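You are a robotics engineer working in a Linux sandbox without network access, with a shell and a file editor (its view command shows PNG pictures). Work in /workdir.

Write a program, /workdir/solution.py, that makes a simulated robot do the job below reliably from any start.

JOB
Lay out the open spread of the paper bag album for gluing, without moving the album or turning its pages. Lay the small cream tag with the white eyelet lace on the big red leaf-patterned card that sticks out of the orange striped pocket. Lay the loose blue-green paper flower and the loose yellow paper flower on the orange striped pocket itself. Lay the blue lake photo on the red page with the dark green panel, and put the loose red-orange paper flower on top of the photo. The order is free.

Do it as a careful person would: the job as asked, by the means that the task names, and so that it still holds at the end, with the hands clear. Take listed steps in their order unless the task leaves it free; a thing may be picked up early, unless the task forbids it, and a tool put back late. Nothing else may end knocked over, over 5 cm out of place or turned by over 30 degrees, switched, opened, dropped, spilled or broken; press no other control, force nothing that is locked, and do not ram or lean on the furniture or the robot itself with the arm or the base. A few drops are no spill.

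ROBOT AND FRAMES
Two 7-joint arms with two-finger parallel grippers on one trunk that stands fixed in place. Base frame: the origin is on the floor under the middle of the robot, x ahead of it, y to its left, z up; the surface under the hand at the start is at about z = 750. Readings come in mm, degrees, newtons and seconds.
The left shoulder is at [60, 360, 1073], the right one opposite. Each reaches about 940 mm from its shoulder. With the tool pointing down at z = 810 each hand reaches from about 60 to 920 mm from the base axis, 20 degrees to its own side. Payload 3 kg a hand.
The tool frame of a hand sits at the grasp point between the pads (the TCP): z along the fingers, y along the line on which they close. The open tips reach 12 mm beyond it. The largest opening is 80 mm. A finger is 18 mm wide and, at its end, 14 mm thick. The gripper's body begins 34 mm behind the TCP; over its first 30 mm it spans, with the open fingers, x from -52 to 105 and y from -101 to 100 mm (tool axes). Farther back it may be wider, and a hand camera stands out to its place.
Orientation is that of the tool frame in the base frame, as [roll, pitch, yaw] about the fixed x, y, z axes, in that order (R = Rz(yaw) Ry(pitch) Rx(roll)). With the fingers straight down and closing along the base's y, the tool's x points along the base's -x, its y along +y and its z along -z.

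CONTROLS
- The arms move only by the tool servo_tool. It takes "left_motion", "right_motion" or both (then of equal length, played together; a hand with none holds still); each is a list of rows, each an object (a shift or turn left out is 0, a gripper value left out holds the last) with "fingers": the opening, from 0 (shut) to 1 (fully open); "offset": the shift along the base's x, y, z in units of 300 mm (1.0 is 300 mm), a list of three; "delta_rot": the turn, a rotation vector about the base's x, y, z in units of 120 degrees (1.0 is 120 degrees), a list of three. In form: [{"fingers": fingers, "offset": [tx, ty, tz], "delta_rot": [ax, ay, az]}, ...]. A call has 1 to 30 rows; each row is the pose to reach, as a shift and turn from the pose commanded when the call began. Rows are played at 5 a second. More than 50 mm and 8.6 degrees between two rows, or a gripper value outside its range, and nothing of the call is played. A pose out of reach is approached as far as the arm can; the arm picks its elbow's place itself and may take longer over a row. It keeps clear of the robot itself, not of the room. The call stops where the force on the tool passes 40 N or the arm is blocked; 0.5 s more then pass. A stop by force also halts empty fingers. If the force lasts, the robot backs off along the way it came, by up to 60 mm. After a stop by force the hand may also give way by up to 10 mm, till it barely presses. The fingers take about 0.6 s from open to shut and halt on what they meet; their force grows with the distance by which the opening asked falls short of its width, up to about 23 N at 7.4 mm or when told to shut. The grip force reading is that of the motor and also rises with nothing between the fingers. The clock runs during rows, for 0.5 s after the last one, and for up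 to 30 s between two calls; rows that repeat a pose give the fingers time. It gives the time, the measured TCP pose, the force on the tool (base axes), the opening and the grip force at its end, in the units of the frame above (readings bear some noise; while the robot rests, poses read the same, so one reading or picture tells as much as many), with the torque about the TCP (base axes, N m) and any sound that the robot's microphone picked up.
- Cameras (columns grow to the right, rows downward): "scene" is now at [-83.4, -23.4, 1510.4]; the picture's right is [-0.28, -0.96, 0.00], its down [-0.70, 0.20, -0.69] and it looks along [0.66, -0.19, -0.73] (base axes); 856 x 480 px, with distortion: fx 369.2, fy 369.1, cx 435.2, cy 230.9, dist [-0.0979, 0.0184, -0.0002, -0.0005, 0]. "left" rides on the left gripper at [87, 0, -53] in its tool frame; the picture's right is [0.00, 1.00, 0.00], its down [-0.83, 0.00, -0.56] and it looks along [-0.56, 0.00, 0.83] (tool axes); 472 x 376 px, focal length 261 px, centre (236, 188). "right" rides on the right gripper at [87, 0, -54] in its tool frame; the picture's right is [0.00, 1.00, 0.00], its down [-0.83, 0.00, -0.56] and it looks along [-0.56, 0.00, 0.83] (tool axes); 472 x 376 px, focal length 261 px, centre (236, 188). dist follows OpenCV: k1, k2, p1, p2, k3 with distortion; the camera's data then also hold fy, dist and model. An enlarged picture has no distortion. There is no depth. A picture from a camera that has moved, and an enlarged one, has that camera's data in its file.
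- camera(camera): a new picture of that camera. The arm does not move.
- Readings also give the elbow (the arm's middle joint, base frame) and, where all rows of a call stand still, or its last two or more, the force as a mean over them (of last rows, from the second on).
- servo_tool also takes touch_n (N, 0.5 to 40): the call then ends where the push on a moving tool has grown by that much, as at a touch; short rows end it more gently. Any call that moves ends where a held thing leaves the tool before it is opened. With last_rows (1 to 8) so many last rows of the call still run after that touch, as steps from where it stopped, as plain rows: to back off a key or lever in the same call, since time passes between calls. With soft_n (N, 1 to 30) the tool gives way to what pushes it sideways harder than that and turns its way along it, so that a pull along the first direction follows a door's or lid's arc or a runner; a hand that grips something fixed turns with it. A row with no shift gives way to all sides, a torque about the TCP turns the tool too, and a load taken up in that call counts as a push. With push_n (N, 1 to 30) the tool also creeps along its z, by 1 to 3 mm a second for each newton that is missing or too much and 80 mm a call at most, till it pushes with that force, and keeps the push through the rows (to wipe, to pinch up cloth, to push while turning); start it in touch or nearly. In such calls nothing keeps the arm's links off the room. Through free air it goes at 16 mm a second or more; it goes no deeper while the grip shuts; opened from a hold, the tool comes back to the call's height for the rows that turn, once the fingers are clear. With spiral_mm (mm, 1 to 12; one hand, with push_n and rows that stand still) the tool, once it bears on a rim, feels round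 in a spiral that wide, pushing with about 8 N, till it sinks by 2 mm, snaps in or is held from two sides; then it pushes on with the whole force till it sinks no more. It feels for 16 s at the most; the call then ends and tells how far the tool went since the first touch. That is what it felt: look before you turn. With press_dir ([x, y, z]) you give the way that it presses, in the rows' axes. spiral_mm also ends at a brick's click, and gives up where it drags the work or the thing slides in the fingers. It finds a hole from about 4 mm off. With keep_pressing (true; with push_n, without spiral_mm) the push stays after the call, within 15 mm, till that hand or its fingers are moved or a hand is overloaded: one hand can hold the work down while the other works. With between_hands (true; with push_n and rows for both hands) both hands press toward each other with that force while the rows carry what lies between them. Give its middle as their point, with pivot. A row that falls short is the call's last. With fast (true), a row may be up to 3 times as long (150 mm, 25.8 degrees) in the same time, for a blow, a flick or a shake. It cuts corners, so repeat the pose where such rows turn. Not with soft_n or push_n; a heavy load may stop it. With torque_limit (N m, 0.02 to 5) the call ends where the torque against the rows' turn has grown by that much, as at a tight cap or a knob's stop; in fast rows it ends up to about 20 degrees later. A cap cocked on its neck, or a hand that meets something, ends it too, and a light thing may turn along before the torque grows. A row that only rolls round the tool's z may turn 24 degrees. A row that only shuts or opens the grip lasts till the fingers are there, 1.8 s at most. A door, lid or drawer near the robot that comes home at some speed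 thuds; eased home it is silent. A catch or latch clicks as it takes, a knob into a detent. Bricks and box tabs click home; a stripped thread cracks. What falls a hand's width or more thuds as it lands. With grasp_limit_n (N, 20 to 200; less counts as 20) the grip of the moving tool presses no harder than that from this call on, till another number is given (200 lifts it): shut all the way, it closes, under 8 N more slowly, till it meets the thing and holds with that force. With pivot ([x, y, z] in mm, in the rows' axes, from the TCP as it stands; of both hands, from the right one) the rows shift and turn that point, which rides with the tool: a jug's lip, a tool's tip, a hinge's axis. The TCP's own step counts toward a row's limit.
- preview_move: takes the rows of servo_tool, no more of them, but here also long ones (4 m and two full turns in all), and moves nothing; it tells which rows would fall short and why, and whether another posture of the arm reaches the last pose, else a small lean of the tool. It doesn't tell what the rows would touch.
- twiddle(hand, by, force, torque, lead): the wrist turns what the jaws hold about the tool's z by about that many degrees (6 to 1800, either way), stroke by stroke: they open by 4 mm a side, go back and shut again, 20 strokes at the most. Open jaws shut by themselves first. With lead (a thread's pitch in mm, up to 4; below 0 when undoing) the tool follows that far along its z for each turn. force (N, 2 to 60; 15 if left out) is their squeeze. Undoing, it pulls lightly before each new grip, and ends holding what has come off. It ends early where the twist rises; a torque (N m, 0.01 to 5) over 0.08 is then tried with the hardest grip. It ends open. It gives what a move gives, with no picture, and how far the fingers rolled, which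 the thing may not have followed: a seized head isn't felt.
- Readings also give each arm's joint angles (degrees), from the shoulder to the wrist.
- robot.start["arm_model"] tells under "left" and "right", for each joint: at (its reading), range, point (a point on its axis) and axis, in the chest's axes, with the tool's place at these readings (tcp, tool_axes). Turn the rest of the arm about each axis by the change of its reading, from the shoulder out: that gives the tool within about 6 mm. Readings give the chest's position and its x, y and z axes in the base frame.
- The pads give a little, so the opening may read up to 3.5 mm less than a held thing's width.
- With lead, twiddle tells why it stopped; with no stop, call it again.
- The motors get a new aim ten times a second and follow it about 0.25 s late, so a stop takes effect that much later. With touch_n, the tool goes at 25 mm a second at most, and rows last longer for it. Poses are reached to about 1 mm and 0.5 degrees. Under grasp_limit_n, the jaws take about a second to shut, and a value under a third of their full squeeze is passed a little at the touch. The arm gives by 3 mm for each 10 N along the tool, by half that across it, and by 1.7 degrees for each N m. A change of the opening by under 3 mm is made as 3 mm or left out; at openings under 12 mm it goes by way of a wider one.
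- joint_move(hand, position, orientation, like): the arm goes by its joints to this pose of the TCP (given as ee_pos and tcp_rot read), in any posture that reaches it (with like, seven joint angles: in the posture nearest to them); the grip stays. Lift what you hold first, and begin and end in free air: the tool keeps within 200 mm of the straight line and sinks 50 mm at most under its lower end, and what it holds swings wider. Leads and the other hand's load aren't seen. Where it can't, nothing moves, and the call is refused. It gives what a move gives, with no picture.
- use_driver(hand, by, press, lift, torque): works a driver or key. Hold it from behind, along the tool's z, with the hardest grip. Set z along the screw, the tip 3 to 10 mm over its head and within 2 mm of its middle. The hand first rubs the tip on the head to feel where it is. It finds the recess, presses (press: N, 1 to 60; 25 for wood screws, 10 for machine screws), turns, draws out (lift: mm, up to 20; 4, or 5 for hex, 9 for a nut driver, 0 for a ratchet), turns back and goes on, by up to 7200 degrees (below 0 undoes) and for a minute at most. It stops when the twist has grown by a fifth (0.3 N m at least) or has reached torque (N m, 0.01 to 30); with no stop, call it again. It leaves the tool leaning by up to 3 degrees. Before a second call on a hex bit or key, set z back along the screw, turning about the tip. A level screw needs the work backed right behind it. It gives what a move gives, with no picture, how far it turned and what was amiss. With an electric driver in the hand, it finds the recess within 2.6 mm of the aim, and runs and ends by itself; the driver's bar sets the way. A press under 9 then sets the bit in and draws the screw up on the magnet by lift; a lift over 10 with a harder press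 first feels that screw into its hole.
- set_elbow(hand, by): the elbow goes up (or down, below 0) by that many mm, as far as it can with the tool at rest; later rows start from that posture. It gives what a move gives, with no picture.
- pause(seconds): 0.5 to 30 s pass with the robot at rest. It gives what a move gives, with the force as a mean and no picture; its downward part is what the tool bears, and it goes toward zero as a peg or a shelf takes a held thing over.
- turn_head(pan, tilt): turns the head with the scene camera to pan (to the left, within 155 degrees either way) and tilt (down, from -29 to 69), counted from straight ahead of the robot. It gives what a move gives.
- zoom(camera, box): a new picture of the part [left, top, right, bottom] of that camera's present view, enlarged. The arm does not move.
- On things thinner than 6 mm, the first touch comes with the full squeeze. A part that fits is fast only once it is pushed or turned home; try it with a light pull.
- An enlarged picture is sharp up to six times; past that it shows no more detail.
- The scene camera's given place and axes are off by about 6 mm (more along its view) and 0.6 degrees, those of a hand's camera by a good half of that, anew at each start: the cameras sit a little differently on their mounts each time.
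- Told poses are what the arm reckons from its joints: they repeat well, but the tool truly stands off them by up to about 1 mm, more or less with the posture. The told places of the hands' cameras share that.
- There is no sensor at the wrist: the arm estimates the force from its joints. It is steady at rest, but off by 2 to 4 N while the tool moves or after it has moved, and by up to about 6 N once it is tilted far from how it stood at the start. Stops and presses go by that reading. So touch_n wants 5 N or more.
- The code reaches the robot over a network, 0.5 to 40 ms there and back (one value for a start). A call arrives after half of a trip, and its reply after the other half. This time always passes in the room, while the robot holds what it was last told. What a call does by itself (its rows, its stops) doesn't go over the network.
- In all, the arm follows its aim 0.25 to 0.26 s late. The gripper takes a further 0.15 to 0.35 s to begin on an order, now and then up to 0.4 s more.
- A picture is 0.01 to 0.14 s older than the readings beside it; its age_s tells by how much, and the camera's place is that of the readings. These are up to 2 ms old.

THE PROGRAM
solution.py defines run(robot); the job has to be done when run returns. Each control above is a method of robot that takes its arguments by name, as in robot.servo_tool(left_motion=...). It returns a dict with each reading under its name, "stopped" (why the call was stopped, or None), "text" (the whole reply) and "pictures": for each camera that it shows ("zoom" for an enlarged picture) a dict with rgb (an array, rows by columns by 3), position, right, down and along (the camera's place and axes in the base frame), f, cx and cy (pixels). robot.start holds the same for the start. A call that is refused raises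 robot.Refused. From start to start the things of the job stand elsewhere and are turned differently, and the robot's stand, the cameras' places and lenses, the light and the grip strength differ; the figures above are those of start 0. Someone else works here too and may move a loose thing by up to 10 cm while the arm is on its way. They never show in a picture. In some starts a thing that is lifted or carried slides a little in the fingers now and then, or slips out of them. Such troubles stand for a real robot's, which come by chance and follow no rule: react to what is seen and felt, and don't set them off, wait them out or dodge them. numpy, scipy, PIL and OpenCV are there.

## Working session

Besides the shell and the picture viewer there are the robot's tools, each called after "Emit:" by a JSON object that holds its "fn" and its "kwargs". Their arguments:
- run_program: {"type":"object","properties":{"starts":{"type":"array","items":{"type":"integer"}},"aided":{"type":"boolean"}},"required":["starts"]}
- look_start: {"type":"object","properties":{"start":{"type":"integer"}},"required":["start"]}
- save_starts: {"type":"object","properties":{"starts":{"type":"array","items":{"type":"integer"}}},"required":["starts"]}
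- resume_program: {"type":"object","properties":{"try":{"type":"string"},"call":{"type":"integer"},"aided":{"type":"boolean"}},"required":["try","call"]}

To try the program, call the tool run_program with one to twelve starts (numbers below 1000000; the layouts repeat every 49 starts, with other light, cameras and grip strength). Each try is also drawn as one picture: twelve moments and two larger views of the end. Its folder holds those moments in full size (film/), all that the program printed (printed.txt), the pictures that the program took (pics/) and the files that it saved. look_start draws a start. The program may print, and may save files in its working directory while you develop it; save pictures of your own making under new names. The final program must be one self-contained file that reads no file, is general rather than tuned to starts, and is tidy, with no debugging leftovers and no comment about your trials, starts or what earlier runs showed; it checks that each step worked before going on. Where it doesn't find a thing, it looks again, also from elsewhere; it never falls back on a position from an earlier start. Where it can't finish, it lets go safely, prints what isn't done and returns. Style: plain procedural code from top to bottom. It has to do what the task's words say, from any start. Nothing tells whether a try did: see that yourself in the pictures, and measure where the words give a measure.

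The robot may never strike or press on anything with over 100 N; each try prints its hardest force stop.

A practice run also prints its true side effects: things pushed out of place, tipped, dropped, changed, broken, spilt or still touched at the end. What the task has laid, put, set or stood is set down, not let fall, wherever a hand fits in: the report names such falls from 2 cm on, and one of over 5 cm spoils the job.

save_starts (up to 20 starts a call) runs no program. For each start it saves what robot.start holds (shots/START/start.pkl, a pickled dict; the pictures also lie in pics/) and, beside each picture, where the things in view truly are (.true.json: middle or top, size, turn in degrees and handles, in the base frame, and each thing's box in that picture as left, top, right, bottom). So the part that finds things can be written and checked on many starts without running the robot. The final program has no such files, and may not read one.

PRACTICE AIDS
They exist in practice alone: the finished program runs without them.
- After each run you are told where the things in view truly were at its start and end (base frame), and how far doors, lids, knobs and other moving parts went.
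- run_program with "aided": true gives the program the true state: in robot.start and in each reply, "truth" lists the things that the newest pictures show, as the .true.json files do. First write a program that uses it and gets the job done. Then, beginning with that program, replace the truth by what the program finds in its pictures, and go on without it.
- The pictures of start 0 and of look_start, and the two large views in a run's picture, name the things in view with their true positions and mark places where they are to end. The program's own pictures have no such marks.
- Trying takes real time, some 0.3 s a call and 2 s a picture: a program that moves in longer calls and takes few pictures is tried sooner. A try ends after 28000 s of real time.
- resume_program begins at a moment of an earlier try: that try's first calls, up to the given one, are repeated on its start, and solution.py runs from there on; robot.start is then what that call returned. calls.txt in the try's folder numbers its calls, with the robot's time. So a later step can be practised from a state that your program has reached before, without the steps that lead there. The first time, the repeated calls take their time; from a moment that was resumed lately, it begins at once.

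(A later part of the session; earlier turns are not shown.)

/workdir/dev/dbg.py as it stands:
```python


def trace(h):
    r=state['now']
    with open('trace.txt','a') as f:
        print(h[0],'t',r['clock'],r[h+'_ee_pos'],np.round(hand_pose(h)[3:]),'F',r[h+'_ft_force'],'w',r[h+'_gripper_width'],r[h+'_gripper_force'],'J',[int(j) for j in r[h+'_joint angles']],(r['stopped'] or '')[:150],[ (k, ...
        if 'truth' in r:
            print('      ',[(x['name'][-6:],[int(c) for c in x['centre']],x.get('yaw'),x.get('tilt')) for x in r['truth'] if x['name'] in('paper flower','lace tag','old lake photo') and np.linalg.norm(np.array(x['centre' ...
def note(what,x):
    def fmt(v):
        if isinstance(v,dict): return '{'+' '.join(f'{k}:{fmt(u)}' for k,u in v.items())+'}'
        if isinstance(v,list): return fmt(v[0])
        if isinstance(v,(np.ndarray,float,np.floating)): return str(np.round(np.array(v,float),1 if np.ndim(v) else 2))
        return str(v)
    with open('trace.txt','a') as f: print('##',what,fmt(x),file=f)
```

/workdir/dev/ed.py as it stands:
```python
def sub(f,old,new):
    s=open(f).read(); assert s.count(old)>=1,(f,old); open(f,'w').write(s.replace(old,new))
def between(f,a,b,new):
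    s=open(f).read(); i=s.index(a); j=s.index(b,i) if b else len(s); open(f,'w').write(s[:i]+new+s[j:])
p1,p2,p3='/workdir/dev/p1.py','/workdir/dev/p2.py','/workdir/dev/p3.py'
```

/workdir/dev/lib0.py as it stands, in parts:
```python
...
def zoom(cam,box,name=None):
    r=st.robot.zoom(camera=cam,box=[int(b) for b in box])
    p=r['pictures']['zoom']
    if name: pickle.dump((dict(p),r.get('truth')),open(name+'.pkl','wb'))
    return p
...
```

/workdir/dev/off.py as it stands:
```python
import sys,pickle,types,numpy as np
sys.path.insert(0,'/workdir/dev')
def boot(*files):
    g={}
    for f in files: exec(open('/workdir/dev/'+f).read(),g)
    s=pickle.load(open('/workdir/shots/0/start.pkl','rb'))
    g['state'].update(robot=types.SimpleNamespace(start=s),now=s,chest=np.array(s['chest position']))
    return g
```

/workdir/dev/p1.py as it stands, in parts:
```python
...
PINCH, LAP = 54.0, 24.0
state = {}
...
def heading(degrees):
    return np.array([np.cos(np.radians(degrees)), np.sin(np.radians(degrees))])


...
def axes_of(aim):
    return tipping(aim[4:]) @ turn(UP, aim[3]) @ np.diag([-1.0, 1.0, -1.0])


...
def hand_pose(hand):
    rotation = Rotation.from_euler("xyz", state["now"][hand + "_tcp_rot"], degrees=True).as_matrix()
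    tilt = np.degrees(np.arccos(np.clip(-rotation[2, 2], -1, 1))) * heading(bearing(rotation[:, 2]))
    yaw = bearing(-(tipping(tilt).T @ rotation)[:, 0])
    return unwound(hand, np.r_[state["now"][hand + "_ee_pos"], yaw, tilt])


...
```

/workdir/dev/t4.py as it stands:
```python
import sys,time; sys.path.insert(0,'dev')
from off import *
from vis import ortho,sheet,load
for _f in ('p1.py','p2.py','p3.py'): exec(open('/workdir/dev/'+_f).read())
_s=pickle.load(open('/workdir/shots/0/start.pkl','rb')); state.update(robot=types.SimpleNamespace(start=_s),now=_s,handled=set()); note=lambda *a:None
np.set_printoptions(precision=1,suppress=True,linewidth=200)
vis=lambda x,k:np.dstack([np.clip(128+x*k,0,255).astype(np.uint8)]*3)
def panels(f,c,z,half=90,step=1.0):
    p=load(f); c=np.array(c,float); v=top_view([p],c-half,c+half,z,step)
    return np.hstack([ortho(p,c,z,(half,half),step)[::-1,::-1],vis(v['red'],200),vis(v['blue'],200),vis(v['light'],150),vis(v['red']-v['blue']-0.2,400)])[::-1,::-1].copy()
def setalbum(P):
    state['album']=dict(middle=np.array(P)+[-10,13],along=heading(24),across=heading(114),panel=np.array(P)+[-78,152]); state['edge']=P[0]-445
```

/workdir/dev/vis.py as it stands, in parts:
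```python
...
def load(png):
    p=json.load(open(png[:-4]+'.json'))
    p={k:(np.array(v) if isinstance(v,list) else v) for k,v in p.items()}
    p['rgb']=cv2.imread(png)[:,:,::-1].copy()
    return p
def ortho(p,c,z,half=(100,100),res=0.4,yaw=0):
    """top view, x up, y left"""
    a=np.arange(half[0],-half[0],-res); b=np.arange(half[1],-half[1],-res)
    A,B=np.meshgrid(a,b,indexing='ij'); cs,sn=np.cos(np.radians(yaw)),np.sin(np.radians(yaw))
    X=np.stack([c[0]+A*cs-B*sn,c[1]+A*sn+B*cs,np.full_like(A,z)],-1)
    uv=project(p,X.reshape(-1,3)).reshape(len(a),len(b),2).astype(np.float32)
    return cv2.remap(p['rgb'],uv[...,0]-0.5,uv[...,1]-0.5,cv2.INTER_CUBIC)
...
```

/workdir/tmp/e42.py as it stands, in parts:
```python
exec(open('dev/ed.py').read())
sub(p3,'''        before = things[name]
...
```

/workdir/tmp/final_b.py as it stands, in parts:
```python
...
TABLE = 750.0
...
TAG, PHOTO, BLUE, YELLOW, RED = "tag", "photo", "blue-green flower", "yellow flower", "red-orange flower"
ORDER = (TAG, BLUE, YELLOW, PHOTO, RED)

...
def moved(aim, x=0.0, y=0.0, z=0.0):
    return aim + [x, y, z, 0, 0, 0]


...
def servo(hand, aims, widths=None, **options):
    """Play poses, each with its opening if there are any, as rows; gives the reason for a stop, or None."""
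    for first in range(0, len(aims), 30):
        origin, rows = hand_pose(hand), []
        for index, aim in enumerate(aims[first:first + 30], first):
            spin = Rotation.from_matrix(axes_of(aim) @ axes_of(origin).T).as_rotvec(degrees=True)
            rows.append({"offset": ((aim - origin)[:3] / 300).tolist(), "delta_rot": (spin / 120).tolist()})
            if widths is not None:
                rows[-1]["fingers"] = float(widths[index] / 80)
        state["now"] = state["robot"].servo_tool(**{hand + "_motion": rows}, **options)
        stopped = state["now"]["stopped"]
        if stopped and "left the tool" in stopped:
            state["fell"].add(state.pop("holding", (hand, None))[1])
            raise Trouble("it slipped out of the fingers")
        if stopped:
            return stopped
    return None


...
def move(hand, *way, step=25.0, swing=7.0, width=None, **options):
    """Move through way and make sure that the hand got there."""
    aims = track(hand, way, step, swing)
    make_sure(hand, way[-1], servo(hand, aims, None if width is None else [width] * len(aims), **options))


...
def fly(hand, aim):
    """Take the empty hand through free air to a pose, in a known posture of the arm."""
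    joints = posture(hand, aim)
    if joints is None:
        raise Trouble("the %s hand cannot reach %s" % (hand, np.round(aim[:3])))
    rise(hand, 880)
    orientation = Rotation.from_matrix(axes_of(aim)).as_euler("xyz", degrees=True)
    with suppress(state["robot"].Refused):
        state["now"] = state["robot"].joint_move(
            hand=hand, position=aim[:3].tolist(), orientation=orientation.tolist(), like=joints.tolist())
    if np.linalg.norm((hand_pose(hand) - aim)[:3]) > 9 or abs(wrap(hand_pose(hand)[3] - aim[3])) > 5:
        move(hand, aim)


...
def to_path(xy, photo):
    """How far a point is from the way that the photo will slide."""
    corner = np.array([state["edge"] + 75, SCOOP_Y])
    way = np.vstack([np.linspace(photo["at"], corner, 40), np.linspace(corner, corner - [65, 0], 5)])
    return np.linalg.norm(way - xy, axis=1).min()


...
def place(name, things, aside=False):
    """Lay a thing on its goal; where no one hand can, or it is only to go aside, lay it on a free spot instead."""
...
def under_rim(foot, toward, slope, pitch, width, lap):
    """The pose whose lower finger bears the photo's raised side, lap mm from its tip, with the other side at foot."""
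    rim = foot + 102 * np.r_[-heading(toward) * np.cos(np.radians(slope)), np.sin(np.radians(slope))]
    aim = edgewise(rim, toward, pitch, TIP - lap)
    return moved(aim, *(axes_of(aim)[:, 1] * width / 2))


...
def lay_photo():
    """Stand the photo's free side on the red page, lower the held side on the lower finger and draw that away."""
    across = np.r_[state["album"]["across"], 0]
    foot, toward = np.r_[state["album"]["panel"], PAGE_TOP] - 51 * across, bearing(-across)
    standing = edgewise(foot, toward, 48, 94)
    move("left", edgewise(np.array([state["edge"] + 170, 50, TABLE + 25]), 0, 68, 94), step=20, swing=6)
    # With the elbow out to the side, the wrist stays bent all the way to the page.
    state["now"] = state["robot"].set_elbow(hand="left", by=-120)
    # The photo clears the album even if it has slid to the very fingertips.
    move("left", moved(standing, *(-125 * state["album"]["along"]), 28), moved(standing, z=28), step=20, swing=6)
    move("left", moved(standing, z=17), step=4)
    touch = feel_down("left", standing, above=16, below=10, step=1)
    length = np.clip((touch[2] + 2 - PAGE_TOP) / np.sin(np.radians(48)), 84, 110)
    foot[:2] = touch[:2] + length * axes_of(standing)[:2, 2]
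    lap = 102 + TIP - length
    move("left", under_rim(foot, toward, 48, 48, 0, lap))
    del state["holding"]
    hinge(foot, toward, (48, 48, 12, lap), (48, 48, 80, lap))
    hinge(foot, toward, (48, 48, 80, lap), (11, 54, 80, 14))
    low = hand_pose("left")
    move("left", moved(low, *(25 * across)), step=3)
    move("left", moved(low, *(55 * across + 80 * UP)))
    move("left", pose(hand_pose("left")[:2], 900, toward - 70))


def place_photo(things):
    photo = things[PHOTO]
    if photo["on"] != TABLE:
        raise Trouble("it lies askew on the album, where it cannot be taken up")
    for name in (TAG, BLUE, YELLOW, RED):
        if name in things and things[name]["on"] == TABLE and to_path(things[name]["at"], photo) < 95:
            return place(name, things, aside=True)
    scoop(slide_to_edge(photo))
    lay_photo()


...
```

View /workdir/tmp/s2.png

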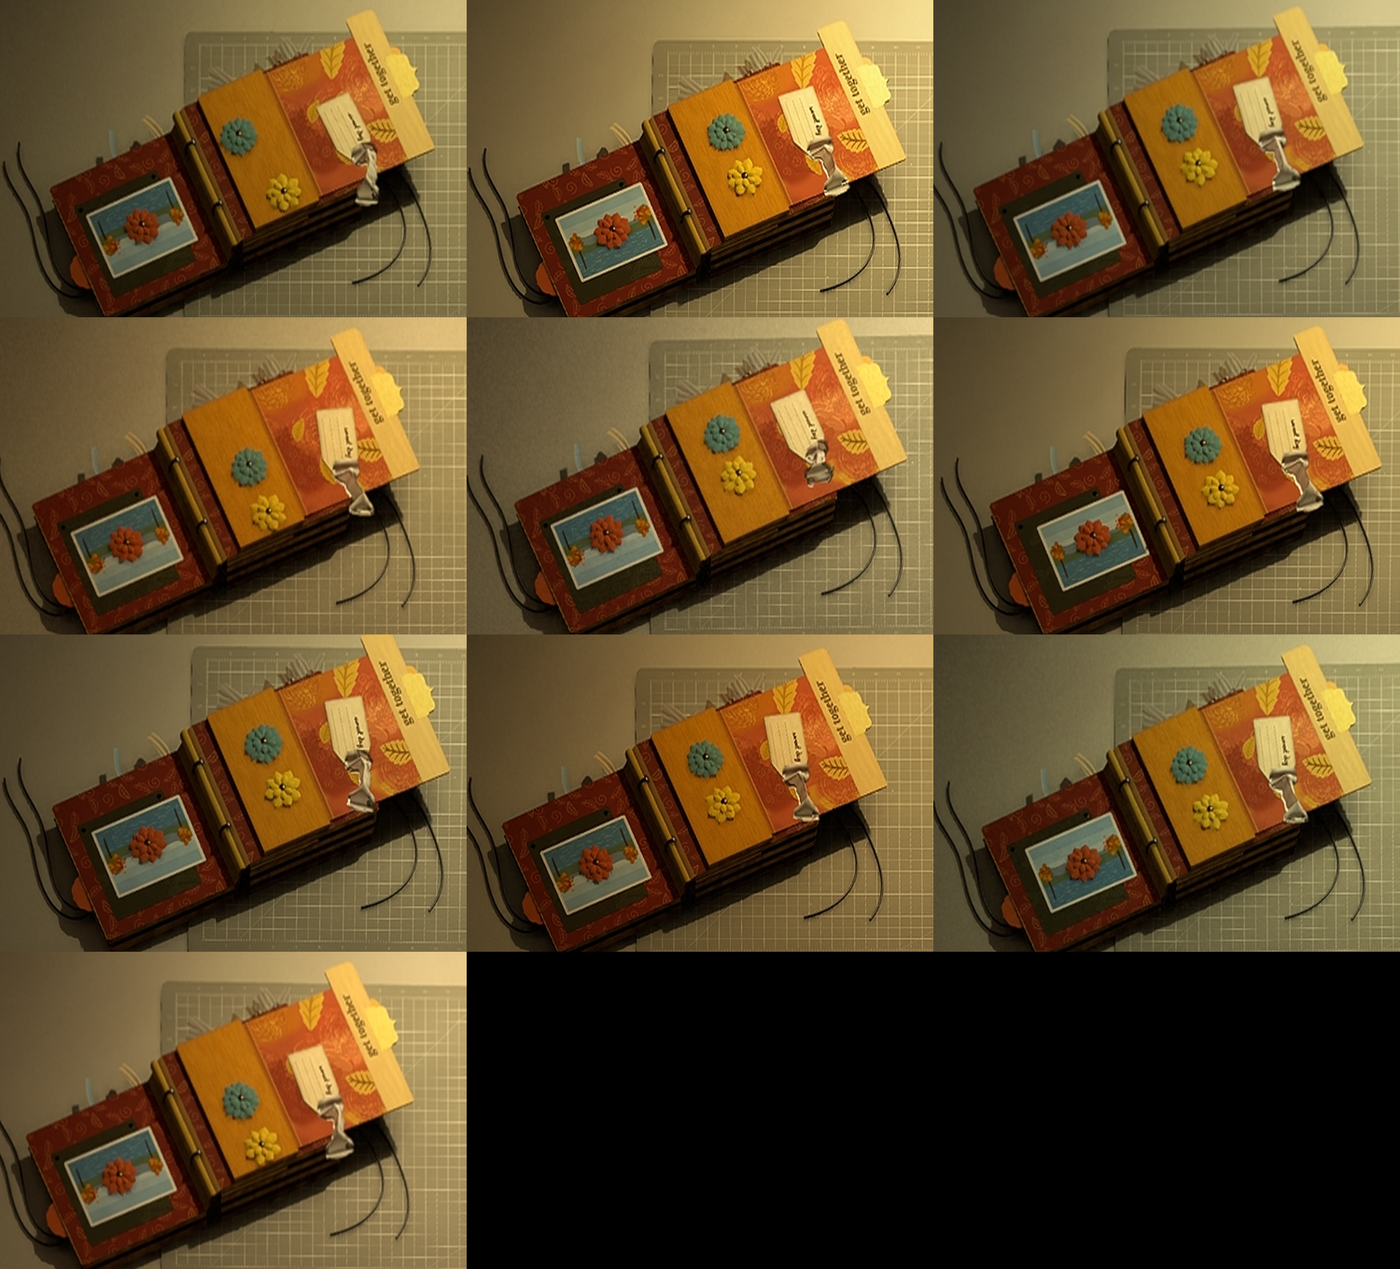

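Emit:
{"fn": "run_program", "kwargs": {"starts": [45,46,47,48]}}

```text
start 45: the program ran to its end; ended at 353 s after 228 calls; force stops 1, the hardest at 40 N; side effects: none; picture: runs/044_start45/film.png
truly, at the start (base frame, mm): paper flower middle [446.0, -97.0, 752.0], turned 173.0 degrees; striped album page middle [710.0, -133.0, 782.0], turned to -0.0 degrees (shut 0.0, open 180.0); lace tag middle [436.0, -353.0, 751.0], turned 178.0 degrees; floral pull-out card middle [754.0, -212.0, 784.0], turned -66.0 degrees; old lake photo middle [461.0, 296.0, 750.0], turned -84.0 degrees; red album page middle [644.0, 13.0, 766.0], turned to 180.5 degrees (shut 0.0, open 180.0); paper flower middle [346.0, -151.0, 752.0], turned 140.0 degrees; paper flower middle [468.0, 58.0, 752.0], turned 29.0 degrees; album tie middle [659.0, -257.0, 753.0]; eyelet lace middle [382.0, -354.0, 754.0], its own corners [[409.0, -340.0, 759.0], [359.0, -336.0, 754.0], [353.0, -365.0, 755.0], [409.0, -370.0, 757.0]], 72% lying open; album tie middle [678.0, -280.0, 753.0]; grid craft mat middle [709.0, -279.0, 751.0], turned -90.0 degrees; olive album page middle [707.0, -133.0, 773.0], turned to -0.0 degrees (shut 0.0, open 180.0); brown album page middle [708.0, -133.0, 764.0], turned to -0.0 degrees (shut 0.0, open 180.0); paper bag album middle [706.0, -130.0, 767.0], turned -66.0 degrees; journal card middle [635.0, 29.0, 766.0], turned 114.0 degrees
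truly, at the end (base frame, mm): paper flower middle [731.0, -113.0, 790.0], turned 159.0 degrees; striped album page middle [710.0, -133.0, 782.0], turned to -0.0 degrees (shut 0.0, open 180.0); lace tag middle [741.0, -195.0, 786.0], turned -154.0 degrees; floral pull-out card middle [754.0, -212.0, 784.0], turned -66.0 degrees; old lake photo middle [279.0, 32.0, 750.0], turned 0.0 degrees; red album page middle [644.0, 13.0, 766.0], turned to 180.5 degrees (shut 0.0, open 180.0); paper flower middle [686.0, -133.0, 790.0], turned 124.0 degrees; paper flower middle [468.0, 58.0, 752.0], turned 29.0 degrees; colored pencil middle [385.0, 634.0, 753.0], turned -117.0 degrees; colored pencil middle [398.0, 701.0, 753.0], turned -103.0 degrees; rubber stamp middle [575.0, -575.0, 764.0], turned -84.0 degrees; torn blotted tag middle [578.0, 515.0, 750.0], turned -76.0 degrees; colored pencil middle [406.0, 744.0, 753.0], turned -97.0 degrees; rubber stamp middle [635.0, -572.0, 764.0], turned -95.0 degrees; chipboard tag middle [585.0, 380.0, 750.0], turned -2.0 degrees; hole punch lever middle [737.0, 510.0, 825.0], turned to -0.0 degrees (shut 0.0, open 22.0)
truly, parts that move: striped album page turns from 0 (shut) to 180 (open) degrees: -0 at the start, -0 to -0 on the way, -0 at the end; red album page turns from 0 (shut) to 180 (open) degrees: 180.5 at the start, 180.5 to 180.5 on the way, 180.5 at the end; olive album page turns from 0 (shut) to 180 (open) degrees: -0 at the start, -0 to -0 on the way, -0 at the end; brown album page turns from 0 (shut) to 180 (open) degrees: -0 at the start, -0 to -0 on the way, -0 at the end; album cover turns from 0 (shut) to 180 (open) degrees: 180.5 at the start, 180.5 to 180.5 on the way, 180.5 at the end; hole punch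 lever turns from 0 (shut) to 22 (open) degrees: -0 at the start, -0 to -0 on the way, -0 at the end; embosser pressure plate turns from 0 (shut) to 105 (open) degrees: -0 at the start, -0 to -0 on the way, -0 at the end; embosser bed slides from 0 (shut) to 188 (open) mm: 0 at the start, 0 to 0 on the way, 0 at the end
photo: the left hand fell short of its aim
photo: the left hand fell short of its aim
photo: the left hand fell short of its aim
photo: the left hand fell short of its aim
photo: the left hand fell short of its aim
photo: the left hand fell short of its aim
photo: the left hand fell short of its aim
photo: the left hand fell short of its aim
photo: the left hand fell short of its aim
photo: the left hand fell short of its aim
Not done: photo, red-orange flower

start 46: the program ran to its end; ended at 277 s after 168 calls; force stops 0; side effects: none; picture: runs/044_start46/film.png
truly, at the start (base frame, mm): paper flower middle [545.0, 122.0, 752.0], turned -74.0 degrees; striped album page middle [760.0, -33.0, 782.0], turned to -0.0 degrees (shut 0.0, open 180.0); lace tag middle [355.0, -107.0, 751.0], turned -72.0 degrees; floral pull-out card middle [804.0, -112.0, 784.0], turned -66.0 degrees; old lake photo middle [355.0, 182.0, 750.0], turned -3.0 degrees; red album page middle [694.0, 113.0, 766.0], turned to 180.5 degrees (shut 0.0, open 180.0); paper flower middle [441.0, 30.0, 752.0], turned 95.0 degrees; paper flower middle [458.0, -130.0, 752.0], turned -86.0 degrees; album tie middle [693.0, 231.0, 752.0]; chipboard card middle [645.0, 345.0, 750.0], turned -87.0 degrees; journal card middle [685.0, 129.0, 766.0], turned 114.0 degrees; album tie middle [712.0, 223.0, 752.0]; album cover middle [692.0, 113.0, 756.0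], turned to 180.5 degrees (shut 0.0, open 180.0); chipboard card middle [740.0, 350.0, 750.0], turned -94.0 degrees; eyelet lace middle [373.0, -157.0, 754.0], its own corners [[352.0, -136.0, 759.0], [365.0, -185.0, 754.0], [394.0, -180.0, 755.0], [380.0, -126.0, 757.0]], 72% lying open; chipboard tag middle [635.0, 480.0, 750.0], turned -2.0 degrees
truly, at the end (base frame, mm): paper flower middle [777.0, -11.0, 790.0], turned -48.0 degrees; striped album page middle [760.0, -33.0, 782.0], turned to -0.0 degrees (shut 0.0, open 180.0); lace tag middle [792.0, -105.0, 785.0], turned -168.0 degrees; floral pull-out card middle [804.0, -111.0, 784.0], turned -66.0 degrees; old lake photo middle [688.0, 113.0, 769.0], turned -66.0 degrees; red album page middle [694.0, 113.0, 766.0], turned to 180.5 degrees (shut 0.0, open 180.0); paper flower middle [730.0, -31.0, 790.0], turned 142.0 degrees; paper flower middle [689.0, 114.0, 772.0], turned -69.0 degrees; colored pencil middle [435.0, 734.0, 753.0], turned -117.0 degrees; rubber stamp middle [625.0, -475.0, 764.0], turned -84.0 degrees; embosser crank middle [647.0, -740.0, 867.0], turned to 0.0 degrees (shut 0.0, open 1800.0); torn blotted tag middle [628.0, 615.0, 750.0], turned -76.0 degrees; chipboard tag middle [635.0, 480.0, 750.0], turned -2.0 degrees; colored pencil middle [448.0, 801.0, 753.0], turned -103.0 degrees; rubber stamp middle [685.0, -472.0, 764.0], turned -95.0 degrees; colored pencil middle [456.0, 844.0, 753.0], turned -97.0 degrees
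truly, parts that move: striped album page turns from 0 (shut) to 180 (open) degrees: -0 at the start, -0 to -0 on the way, -0 at the end; red album page turns from 0 (shut) to 180 (open) degrees: 180.5 at the start, 180.5 to 180.5 on the way, 180.5 at the end; album cover turns from 0 (shut) to 180 (open) degrees: 180.5 at the start, 179.9 to 180.5 on the way, 180.5 at the end; embosser crank turns from 0 (shut) to 1800 (open) degrees: 0 at the start, 0 to 0 on the way, 0 at the end; olive album page turns from 0 (shut) to 180 (open) degrees: -0 at the start, -0 to -0 on the way, -0 at the end; brown album page turns from 0 (shut) to 180 (open) degrees: -0 at the start, -0 to -0 on the way, -0 at the end; embosser pressure plate turns from 0 (shut) to 105 (open) degrees: -0 at the start, -0 to -0 on the way, -0 at the end
yellow flower: it slipped out of the fingers
All five things lie in their places.

start 47: the program ran to its end; ended at 292 s after 165 calls; force stops 1, the hardest at 40 N; side effects: none; picture: runs/044_start47/film.png
truly, at the start (base frame, mm): paper flower middle [467.0, 56.0, 752.0], turned 120.0 degrees; striped album page middle [860.0, -33.0, 782.0], turned to -0.0 degrees (shut 0.0, open 180.0); lace tag middle [505.0, -319.0, 751.0], turned 175.0 degrees; floral pull-out card middle [904.0, -111.0, 784.0], turned -66.0 degrees; old lake photo middle [480.0, 441.0, 750.0], turned -110.0 degrees; red album page middle [794.0, 113.0, 766.0], turned to 180.5 degrees (shut 0.0, open 180.0); paper flower middle [429.0, -102.0, 752.0], turned 1.0 degrees; paper flower middle [499.0, -69.0, 752.0], turned -167.0 degrees; album tie middle [809.0, -157.0, 753.0]; eyelet lace middle [451.0, -316.0, 754.0], its own corners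 [[479.0, -305.0, 759.0], [429.0, -297.0, 754.0], [422.0, -326.0, 755.0], [477.0, -334.0, 757.0]], 72% lying open; album tie middle [828.0, -180.0, 753.0]; grid craft mat middle [859.0, -179.0, 751.0], turned -90.0 degrees; journal card middle [785.0, 130.0, 766.0], turned 114.0 degrees; olive album page middle [857.0, -33.0, 773.0], turned to -0.0 degrees (shut 0.0, open 180.0); brown album page middle [858.0, -33.0, 764.0], turned to -0.0 degrees (shut 0.0, open 180.0); album cover middle [792.0, 113.0, 756.0], turned to 180.5 degrees (shut 0.0, open 180.0)
truly, at the end (base frame, mm): paper flower middle [851.0, -24.0, 790.0], turned 96.0 degrees; striped album page middle [860.0, -33.0, 782.0], turned to -0.0 degrees (shut 0.0, open 180.0); lace tag middle [872.0, -104.0, 786.0], turned -160.0 degrees; floral pull-out card middle [904.0, -111.0, 784.0], turned -66.0 degrees; old lake photo middle [788.0, 109.0, 769.0], turned 114.0 degrees; red album page middle [794.0, 113.0, 766.0], turned to 180.5 degrees (shut 0.0, open 180.0); paper flower middle [805.0, -44.0, 790.0], turned -12.0 degrees; paper flower middle [788.0, 111.0, 772.0], turned -131.0 degrees; colored pencil middle [535.0, 734.0, 753.0], turned -117.0 degrees; colored pencil middle [548.0, 801.0, 753.0], turned -103.0 degrees; rubber stamp middle [725.0, -475.0, 764.0], turned -84.0 degrees; embosser crank middle [748.0, -740.0, 867.0], turned to 0.0 degrees (shut 0.0, open 1800.0); torn blotted tag middle [728.0, 615.0, 750.0], turned -76.0 degrees; chipboard offcut middle [542.0, -848.0, 752.0], turned -42.0 degrees; chipboard offcut middle [540.0, -850.0, 750.0], turned -78.0 degrees; colored pencil middle [555.0, 845.0, 753.0], turned -97.0 degrees
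truly, parts that move: striped album page turns from 0 (shut) to 180 (open) degrees: -0 at the start, -0 to -0 on the way, -0 at the end; red album page turns from 0 (shut) to 180 (open) degrees: 180.5 at the start, 180.5 to 180.5 on the way, 180.5 at the end; olive album page turns from 0 (shut) to 180 (open) degrees: -0 at the start, -0 to -0 on the way, -0 at the end; brown album page turns from 0 (shut) to 180 (open) degrees: -0 at the start, -0 to -0 on the way, -0 at the end; album cover turns from 0 (shut) to 180 (open) degrees: 180.5 at the start, 179.6 to 180.5 on the way, 180.5 at the end; embosser crank turns from 0 (shut) to 1800 (open) degrees: 0 at the start, 0 to 0 on the way, 0 at the end
All five things lie in their places.

start 48: the program ran to its end; ended at 256 s after 158 calls; force stops 0; side effects: none; picture: runs/044_start48/film.png
truly, at the start (base frame, mm): paper flower middle [393.0, -116.0, 752.0], turned -21.0 degrees; striped album page middle [760.0, -33.0, 782.0], turned to -0.0 degrees (shut 0.0, open 180.0); lace tag middle [376.0, -227.0, 751.0], turned 48.0 degrees; floral pull-out card middle [804.0, -112.0, 784.0], turned -66.0 degrees; old lake photo middle [383.0, 18.0, 750.0], turned -178.0 degrees; red album page middle [694.0, 113.0, 766.0], turned to 180.5 degrees (shut 0.0, open 180.0); paper flower middle [513.0, -233.0, 752.0], turned -138.0 degrees; paper flower middle [561.0, 141.0, 752.0], turned -133.0 degrees; journal card middle [685.0, 129.0, 766.0], turned 114.0 degrees; album cover middle [692.0, 113.0, 756.0], turned to 180.5 degrees (shut 0.0, open 180.0); album tie middle [693.0, 231.0, 752.0]; album tie middle [712.0, 223.0, 752.0]; eyelet lace middle [410.0, -186.0, 754.0], its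 own corners [[403.0, -215.0, 759.0], [439.0, -180.0, 754.0], [420.0, -157.0, 755.0], [380.0, -196.0, 757.0]], 72% lying open; chipboard card middle [645.0, 345.0, 750.0], turned -87.0 degrees; rubber stamp middle [625.0, -475.0, 764.0], turned -84.0 degrees; olive album page middle [757.0, -33.0, 773.0], turned to -0.0 degrees (shut 0.0, open 180.0)
truly, at the end (base frame, mm): paper flower middle [775.0, -14.0, 790.0], turned -32.0 degrees; striped album page middle [760.0, -33.0, 782.0], turned to -0.0 degrees (shut 0.0, open 180.0); floral pull-out card middle [804.0, -112.0, 786.0], turned -66.0 degrees; old lake photo middle [686.0, 107.0, 769.0], turned 114.0 degrees; red album page middle [694.0, 113.0, 766.0], turned to 180.5 degrees (shut 0.0, open 180.0); paper flower middle [726.0, -35.0, 790.0], turned -128.0 degrees; paper flower middle [687.0, 104.0, 772.0], turned -110.0 degrees; colored pencil middle [435.0, 734.0, 753.0], turned -117.0 degrees; rubber stamp middle [625.0, -475.0, 764.0], turned -84.0 degrees; embosser crank middle [647.0, -740.0, 867.0], turned to 0.0 degrees (shut 0.0, open 1800.0); torn blotted tag middle [628.0, 615.0, 750.0], turned -76.0 degrees; chipboard tag middle [635.0, 480.0, 750.0], turned -2.0 degrees; colored pencil middle [448.0, 801.0, 753.0], turned -103.0 degrees; rubber stamp middle [685.0, -472.0, 764.0], turned -95.0 degrees; colored pencil middle [456.0, 844.0, 753.0], turned -97.0 degrees; chipboard offcut middle [442.0, -848.0, 752.0], turned -42.0 degrees
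truly, parts that move: striped album page turns from 0 (shut) to 180 (open) degrees: -0 at the start, -0 to -0 on the way, -0 at the end; red album page turns from 0 (shut) to 180 (open) degrees: 180.5 at the start, 180.5 to 180.5 on the way, 180.5 at the end; album cover turns from 0 (shut) to 180 (open) degrees: 180.5 at the start, 179.5 to 180.5 on the way, 180.5 at the end; olive album page turns from 0 (shut) to 180 (open) degrees: -0 at the start, -0 to -0 on the way, -0 at the end; embosser crank turns from 0 (shut) to 1800 (open) degrees: 0 at the start, 0 to 0 on the way, 0 at the end; brown album page turns from 0 (shut) to 180 (open) degrees: -0 at the start, -0 to -0 on the way, -0 at the end; embosser pressure plate turns from 0 (shut) to 105 (open) degrees: -0 at the start, -0 to -0 on the way, -0 at the end
Not done: tag
```

```bash
cd /workdir; cat runs/044_start48/calls.txt | head -50 | tr '\n' ';' | sed 's/servo_tool/s/g; s/joint_move/J/g; s/ s / /g'; ls runs/044_start48/pics | grep png | head -30 | tr '\n' ' '; cat > tmp/v48.py <<'EOF'
exec(open('/workdir/dev/t4.py').read())
import glob
Z=sorted(glob.glob('runs/044_start48/pics/*zoom.png'))
ims=[ortho(load(Z[k]),np.array([790.,-90]),785,(130,130),0.6).copy() for k in (5,8,len(Z)-1)]
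im=np.hstack(ims); cv2.imwrite('tmp/s.png',im[...,::-1])
EOF
python3 tmp/v48.py
```

```text
1 2.1 J;2 3.9 J;3 5.0 turn_head;4 5.1 camera;5 5.1 zoom;6 5.1 zoom;7 5.2 zoom;8 8.1 J;9 8.1 camera;10 10.8 J;11 13.8 J;12 13.8 camera;13 18.8 J;14 18.8 camera;15 22.3 J;16 24.5 J;17 24.5 camera;18 29.5 J;19 29.5 camera;20 33.1 J;21 33.1 zoom;22 33.1 zoom;23 33.1 zoom;24 40.8 J;25 40.8 camera;26 42.2 s;27 42.2 camera;28 43.8 s;29 44.6 J;30 44.6 camera;31 46.0 s;32 47.2 s;33 51.9 s;34 52.6 s;35 54.1 s;36 57.0 s;37 63.6 s;38 65.1 s;39 69.4 s;40 70.7 s;41 71.8 s;42 72.8 s;43 75.6 J;44 75.6 zoom;45 75.6 zoom;46 75.6 zoom;47 79.3 J;48 79.3 camera;49 80.7 s;50 80.7 camera;000_left.png 000_right.png 000_scene.png 005_scene.png 006_zoom.png 007_zoom.png 008_zoom.png 010_right.png 014_left.png 017_left.png 021_right.png 023_right.png 026_zoom.png 027_zoom.png 028_zoom.png 031_right.png 033_right.png 036_right.png 056_zoom.png 057_zoom.png 058_zoom.png 060_right.png 063_right.png 079_zoom.png 080_zoom.png 081_zoom.png 084_right.png 086_right.png 102_zoom.png 103_zoom.png 
```

View /workdir/tmp/s.png

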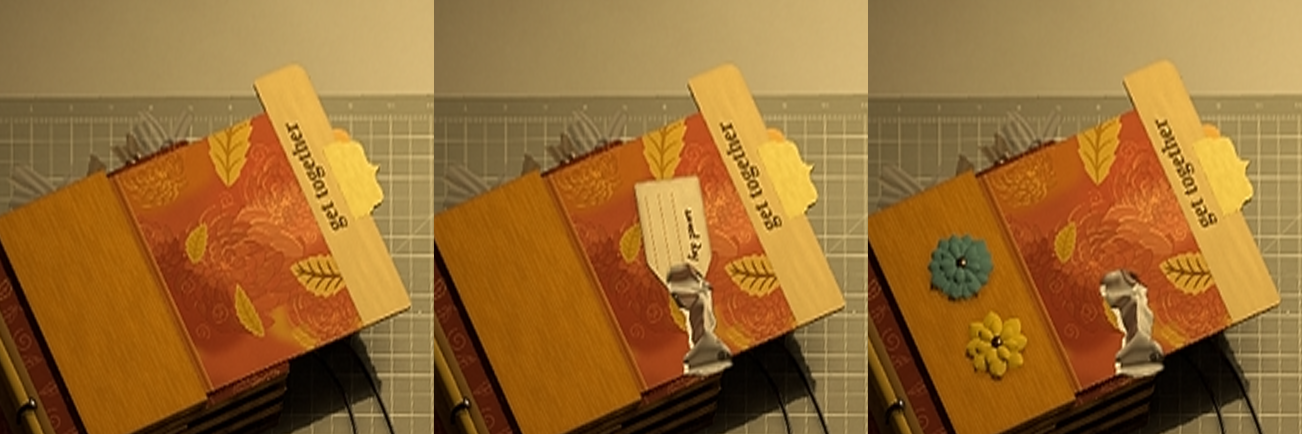

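```bash
cd /workdir; cat runs/044_start48/calls.txt | tail -n +43 | tr '\n' ';' | sed 's/servo_tool/s/g; s/joint_move/J/g; s/ s / /g'; cat > tmp/v48.py <<'EOF'
exec(open('/workdir/dev/t4.py').read())
import glob
Z=sorted(glob.glob('runs/044_start48/pics/*zoom.png')); print(Z[2::3])
ims=[ortho(load(z),np.array([780.,-80]),785,(100,100),0.75).copy() for z in Z[8::3]]
im=np.hstack(ims); cv2.imwrite('tmp/s.png',im[...,::-1])
EOF
python3 tmp/v48.py
```

```text
43 75.6 J;44 75.6 zoom;45 75.6 zoom;46 75.6 zoom;47 79.3 J;48 79.3 camera;49 80.7 s;50 80.7 camera;51 81.9 s;52 85.8 s;53 86.7 s;54 88.0 s;55 89.7 s;56 94.2 s;57 95.2 s;58 97.1 s;59 98.2 s;60 99.3 s;61 100.5 s;62 103.8 J;63 103.9 zoom;64 103.9 zoom;65 103.9 zoom;66 107.0 J;67 107.0 camera;68 108.4 s;69 108.4 camera;70 109.5 s;71 114.2 s;72 115.0 s;73 116.3 s;74 118.0 s;75 121.5 s;76 122.5 s;77 124.4 s;78 125.3 s;79 126.4 s;80 127.4 s;81 130.2 J;82 130.2 zoom;83 130.2 zoom;84 130.3 zoom;85 134.3 J;86 134.3 camera;87 137.2 J;88 137.2 camera;89 140.7 s;90 140.8 camera;91 141.7 s;92 144.7 s;93 145.7 s;94 149.0 s;95 150.1 s;96 151.5 s;97 151.5 camera;98 154.3 J;99 156.4 s;100 161.1 s;101 165.2 s;102 169.3 s;103 170.5 s;104 171.8 s;105 171.8 camera;106 173.8 s;107 176.5 set_elbow;108 182.0 s;109 183.2 s;110 188.0 s;111 188.8 s;112 192.9 s;113 196.6 s;114 198.9 s;115 200.3 s;116 202.6 s;117 205.6 J;118 205.6 zoom;119 205.7 zoom;120 205.7 zoom;121 208.7 J;122 208.7 camera;123 210.9 J;124 210.9 camera;125 213.3 J;126 215.7 J;127 215.7 camera;128 217.7 J;129 217.7 camera;130 220.2 J;131 220.2 camera;132 221.8 s;133 221.9 camera;134 223.0 s;135 227.4 s;136 228.1 s;137 229.7 s;138 231.2 s;139 233.3 s;140 234.2 s;141 236.1 s;142 237.2 s;143 238.4 s;144 239.5 s;145 241.9 J;146 241.9 zoom;147 241.9 zoom;148 242.0 zoom;149 245.0 J;150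 245.0 camera;151 247.2 J;152 247.2 camera;153 249.6 J;154 251.8 J;155 251.8 camera;156 253.8 J;157 253.8 camera;158 255.7 J;['runs/044_start48/pics/008_zoom.png', 'runs/044_start48/pics/028_zoom.png', 'runs/044_start48/pics/058_zoom.png', 'runs/044_start48/pics/081_zoom.png', 'runs/044_start48/pics/104_zoom.png', 'runs/044_start48/pics/147_zoom.png', 'runs/044_start48/pics/178_zoom.png']
```

View /workdir/tmp/s.png

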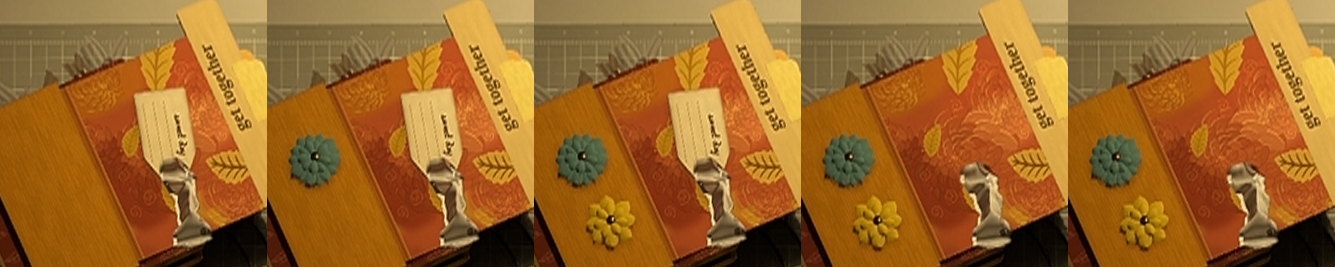

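```bash
cd /workdir; cat > solution.py <<'EOF'
import numpy as np
def run(robot):
    print({k: v for k, v in robot.start.items() if k in ("clock", "stopped") or k in ("left_ee_pos", "left_ft_force")})
    r = robot.camera(camera="scene")
    print([(x["name"], x["centre"], x.get("tilt")) for x in r["truth"] if x["name"] in ("lace tag", "floral pull-out card")])
    raise RuntimeError("probe only")
EOF
```

```text
(no output)
```

Emit:
{"fn": "resume_program", "kwargs": {"try": "044_start48", "call": 110, "aided": true}}

```text
start 48: the program crashed; ended at 188 s after 1 calls; force stops 0; side effects: old photo is still touched; picture: runs/045_start48/film.png
truly, at the start (base frame, mm): paper flower middle [393.0, -116.0, 752.0], turned -21.0 degrees; striped album page middle [760.0, -33.0, 782.0], turned to -0.0 degrees (shut 0.0, open 180.0); lace tag middle [376.0, -227.0, 751.0], turned 48.0 degrees; floral pull-out card middle [804.0, -112.0, 784.0], turned -66.0 degrees; old lake photo middle [383.0, 18.0, 750.0], turned -178.0 degrees; red album page middle [694.0, 113.0, 766.0], turned to 180.5 degrees (shut 0.0, open 180.0); paper flower middle [513.0, -233.0, 752.0], turned -138.0 degrees; paper flower middle [561.0, 141.0, 752.0], turned -133.0 degrees; journal card middle [685.0, 129.0, 766.0], turned 114.0 degrees; album cover middle [692.0, 113.0, 756.0], turned to 180.5 degrees (shut 0.0, open 180.0); album tie middle [693.0, 231.0, 752.0]; album tie middle [712.0, 223.0, 752.0]; eyelet lace middle [410.0, -186.0, 754.0], its own corners [[403.0, -215.0, 759.0], [439.0, -180.0, 754.0], [420.0, -157.0, 755.0], [380.0, -196.0, 757.0]], 72% lying open; chipboard card middle [645.0, 345.0, 750.0], turned -87.0 degrees; rubber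 stamp middle [625.0, -475.0, 764.0], turned -84.0 degrees; olive album page middle [757.0, -33.0, 773.0], turned to -0.0 degrees (shut 0.0, open 180.0)
truly, at the end (base frame, mm): paper flower middle [775.0, -13.0, 791.0], turned -32.0 degrees; striped album page middle [760.0, -32.0, 784.0], turned to -0.0 degrees (shut 0.0, open 180.0); lace tag middle [794.0, -103.0, 789.0], turned -171.0 degrees; floral pull-out card middle [804.0, -111.0, 788.0], turned -66.0 degrees; old lake photo middle [690.0, 100.0, 806.0], turned 114.0 degrees; red album page middle [693.0, 113.0, 765.0], turned to 180.5 degrees (shut 0.0, open 180.0); paper flower middle [726.0, -34.0, 791.0], turned -128.0 degrees; paper flower middle [561.0, 141.0, 752.0], turned -133.0 degrees; journal card middle [685.0, 130.0, 764.0], turned 114.0 degrees; album cover middle [692.0, 114.0, 756.0], turned to 179.5 degrees (shut 0.0, open 180.0); album tie middle [712.0, 223.0, 751.0]; album tie middle [693.0, 231.0, 751.0]; olive album page middle [757.0, -33.0, 775.0], turned to -0.0 degrees (shut 0.0, open 180.0); paper bag album middle [756.0, -29.0, 769.0], turned -66.0 degrees; brown album page middle [758.0, -33.0, 765.0], turned to -0.0 degrees (shut 0.0, open 180.0); chipboard card middle [645.0, 345.0, 750.0], turned -87.0 degrees
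truly, parts that move: striped album page turns from 0 (shut) to 180 (open) degrees: -0 at the start, -0 to -0 on the way, -0 at the end; red album page turns from 0 (shut) to 180 (open) degrees: 180.5 at the start, 180.5 to 180.5 on the way, 180.5 at the end; album cover turns from 0 (shut) to 180 (open) degrees: 180.5 at the start, 179.5 to 180.5 on the way, 179.5 at the end; olive album page turns from 0 (shut) to 180 (open) degrees: -0 at the start, -0 to -0 on the way, -0 at the end; embosser crank turns from 0 (shut) to 1800 (open) degrees: 0 at the start, 0 to 0 on the way, 0 at the end; brown album page turns from 0 (shut) to 180 (open) degrees: -0 at the start, -0 to -0 on the way, -0 at the end
{'stopped': "stopped in row 22 (left hand): the force on the tool changed by as much as was asked; the commanded pose now lies on the row's line, as far along as the tool got", 'clock': 188.0, 'left_ee_pos': [678.6, 128.6, 838.5], 'left_ft_force': [-0.5, 0.8, 3.5]}
[('lace tag', [794.0, -103.0, 789.0], 0), ('floral pull-out card', [804.0, -111.0, 788.0], 0)]
Traceback (most recent call last):
  File "solution.py", line 6, in run
    raise RuntimeError("probe only")
RuntimeError: probe only
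```

```bash
cd /workdir; cat > tmp/e43.py <<'EOF'
exec(open('dev/ed.py').read())
sub(p1,'''ORDER = (TAG, BLUE, YELLOW, PHOTO, RED)''','''# The thin tag comes last, as setting the photo down rocks the album.
ORDER = (BLUE, YELLOW, PHOTO, RED, TAG)''')
sub(p3,'''    move("left", under_rim(foot, toward, 48, 48, 0, lap))
''','''    move("left", moved(touch, z=3), step=0.4)
''')
sub(p3,'''    for name in (TAG, BLUE, YELLOW, RED):
        if name in things and things[name]["on"] == TABLE and to_path(things[name]["at"], photo) < 95:
            return place(name, things, aside=True)
''','''    for name, thing in things.items():
        room = min(to_path(thing[part], photo) for part in ("at", "lace") if part in thing)
        if name != PHOTO and thing["on"] == TABLE and room < 95:
            return place(name, things, aside=name == RED)
''')
EOF
python3 tmp/e43.py; cat runs/044_start45/calls.txt | sed -n 80,135p | tr '\n' ';' | sed 's/servo_tool/s/g; s/joint_move/J/g; s/ s / /g'; ls runs/044_start45/film; python3 - <<'EOF'
import pickle
s=pickle.load(open('/workdir/shots/0/start.pkl','rb'))
print(s['arm_model']['left']['range'], s['arm_model']['left']['point'], s['arm_model']['left']['tcp'])
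EOF
```

```text
80 122.7 J;81 122.7 camera;82 128.6 J;83 128.6 camera;84 129.9 s;85 130.0 camera;86 131.0 s;87 134.7 s;88 135.6 s;89 142.1 s;90 148.6 s;91 151.1 s;92 152.2 s;93 153.6 s;94 153.6 camera;95 156.9 s;96 157.0 camera;97 157.9 s;98 161.3 s;99 162.2 s;100 165.7 s;101 166.9 s;102 168.2 s;103 168.2 camera;104 169.6 s;105 169.6 camera;106 170.5 s;107 173.8 s;108 174.8 s;109 176.3 s;110 177.4 s;111 178.9 s;112 178.9 camera;113 181.9 J;114 184.0 s;115 187.1 s;116 188.6 s;117 191.5 J;118 191.5 zoom;119 191.5 zoom;120 191.5 zoom;121 195.8 J;122 195.8 camera;123 198.7 J;124 198.7 camera;125 199.6 J;126 201.7 s;127 205.0 s;128 206.6 s;129 209.4 J;130 209.4 zoom;131 209.5 zoom;132 209.5 zoom;133 213.7 J;134 213.7 camera;135 216.5 J;00_0s.png
01_11s.png
02_39s.png
03_59s.png
04_83s.png
05_102s.png
06_130s.png
07_161s.png
08_202s.png
09_241s.png
10_303s.png
11_353s.png
[[-164.0, 164.0], [-99.0, 99.0], [-164.0, 164.0], [6.0, 174.0], [-164.0, 164.0], [-33.0, 179.0], [-209.0, 119.0]] [[60.0, 360.0, 0.0], [60.0, 360.0, 0.0], [119.7, 348.9, 310.1], [197.6, 326.9, 294.3], [542.1, 228.0, 133.7], [542.1, 228.0, 133.7], [626.7, 203.2, 26.8]] [626.7, 203.2, -73.2]
```

View /workdir/runs/044_start45/film.png

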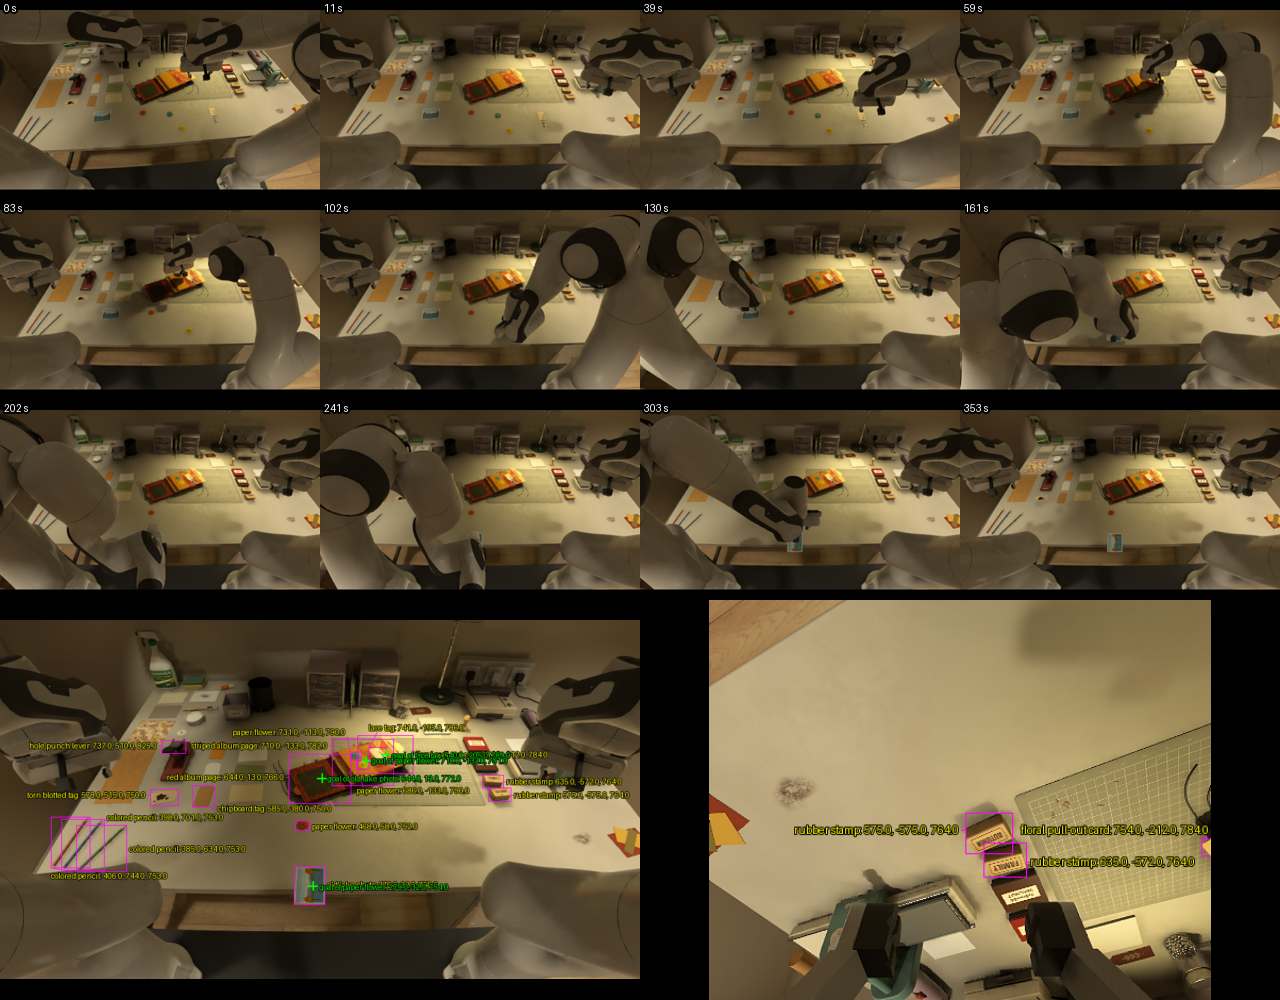

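```bash
cd /workdir; cat dev/p1.py dev/p2.py dev/p3.py dev/dbg.py > solution.py; cat >> solution.py <<'EOF'

def rows_for(hand, aims):
    origin=hand_pose(hand); rows=[]
    for aim in aims:
        spin = Rotation.from_matrix(axes_of(aim) @ axes_of(origin).T).as_rotvec(degrees=True)
        rows.append({"offset": ((aim - origin)[:3] / 300).tolist(), "delta_rot": (spin / 120).tolist()})
    return rows
def run(robot):
    state.update({"robot": robot, "now": robot.start})
    if "arm_model" not in robot.start:
        import pickle; robot.start.update({k:v for k,v in pickle.load(open('/workdir/shots/0/start.pkl','rb')).items() if k in('arm_model',)})
    print(hand_pose("left"), robot.start["left_joint angles"], robot.start["left_elbow"])
    for x,y,toward,pitch in ((279,32,0,38),(279,32,0,46),(279,32,0,54),(279,-40,0,38),(279,100,0,38),(279,32,-20,38),(279,32,20,38),(279,32,-35,38)):
        foot=np.r_[np.array([x,y])+51*heading(toward),750.5]
        ready, under = under_rim(foot, toward, 0, pitch, 64, -8), under_rim(foot, toward, 0, pitch, 64, LAP)
        r=robot.preview_move(left_motion=rows_for("left",[moved(ready,z=70),ready,under]))
        print(x,y,toward,pitch,np.round(ready[:3]),r["text"][:420].replace("\n"," "))
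    raise RuntimeError("probe only")
EOF
```

```text
(no output)
```

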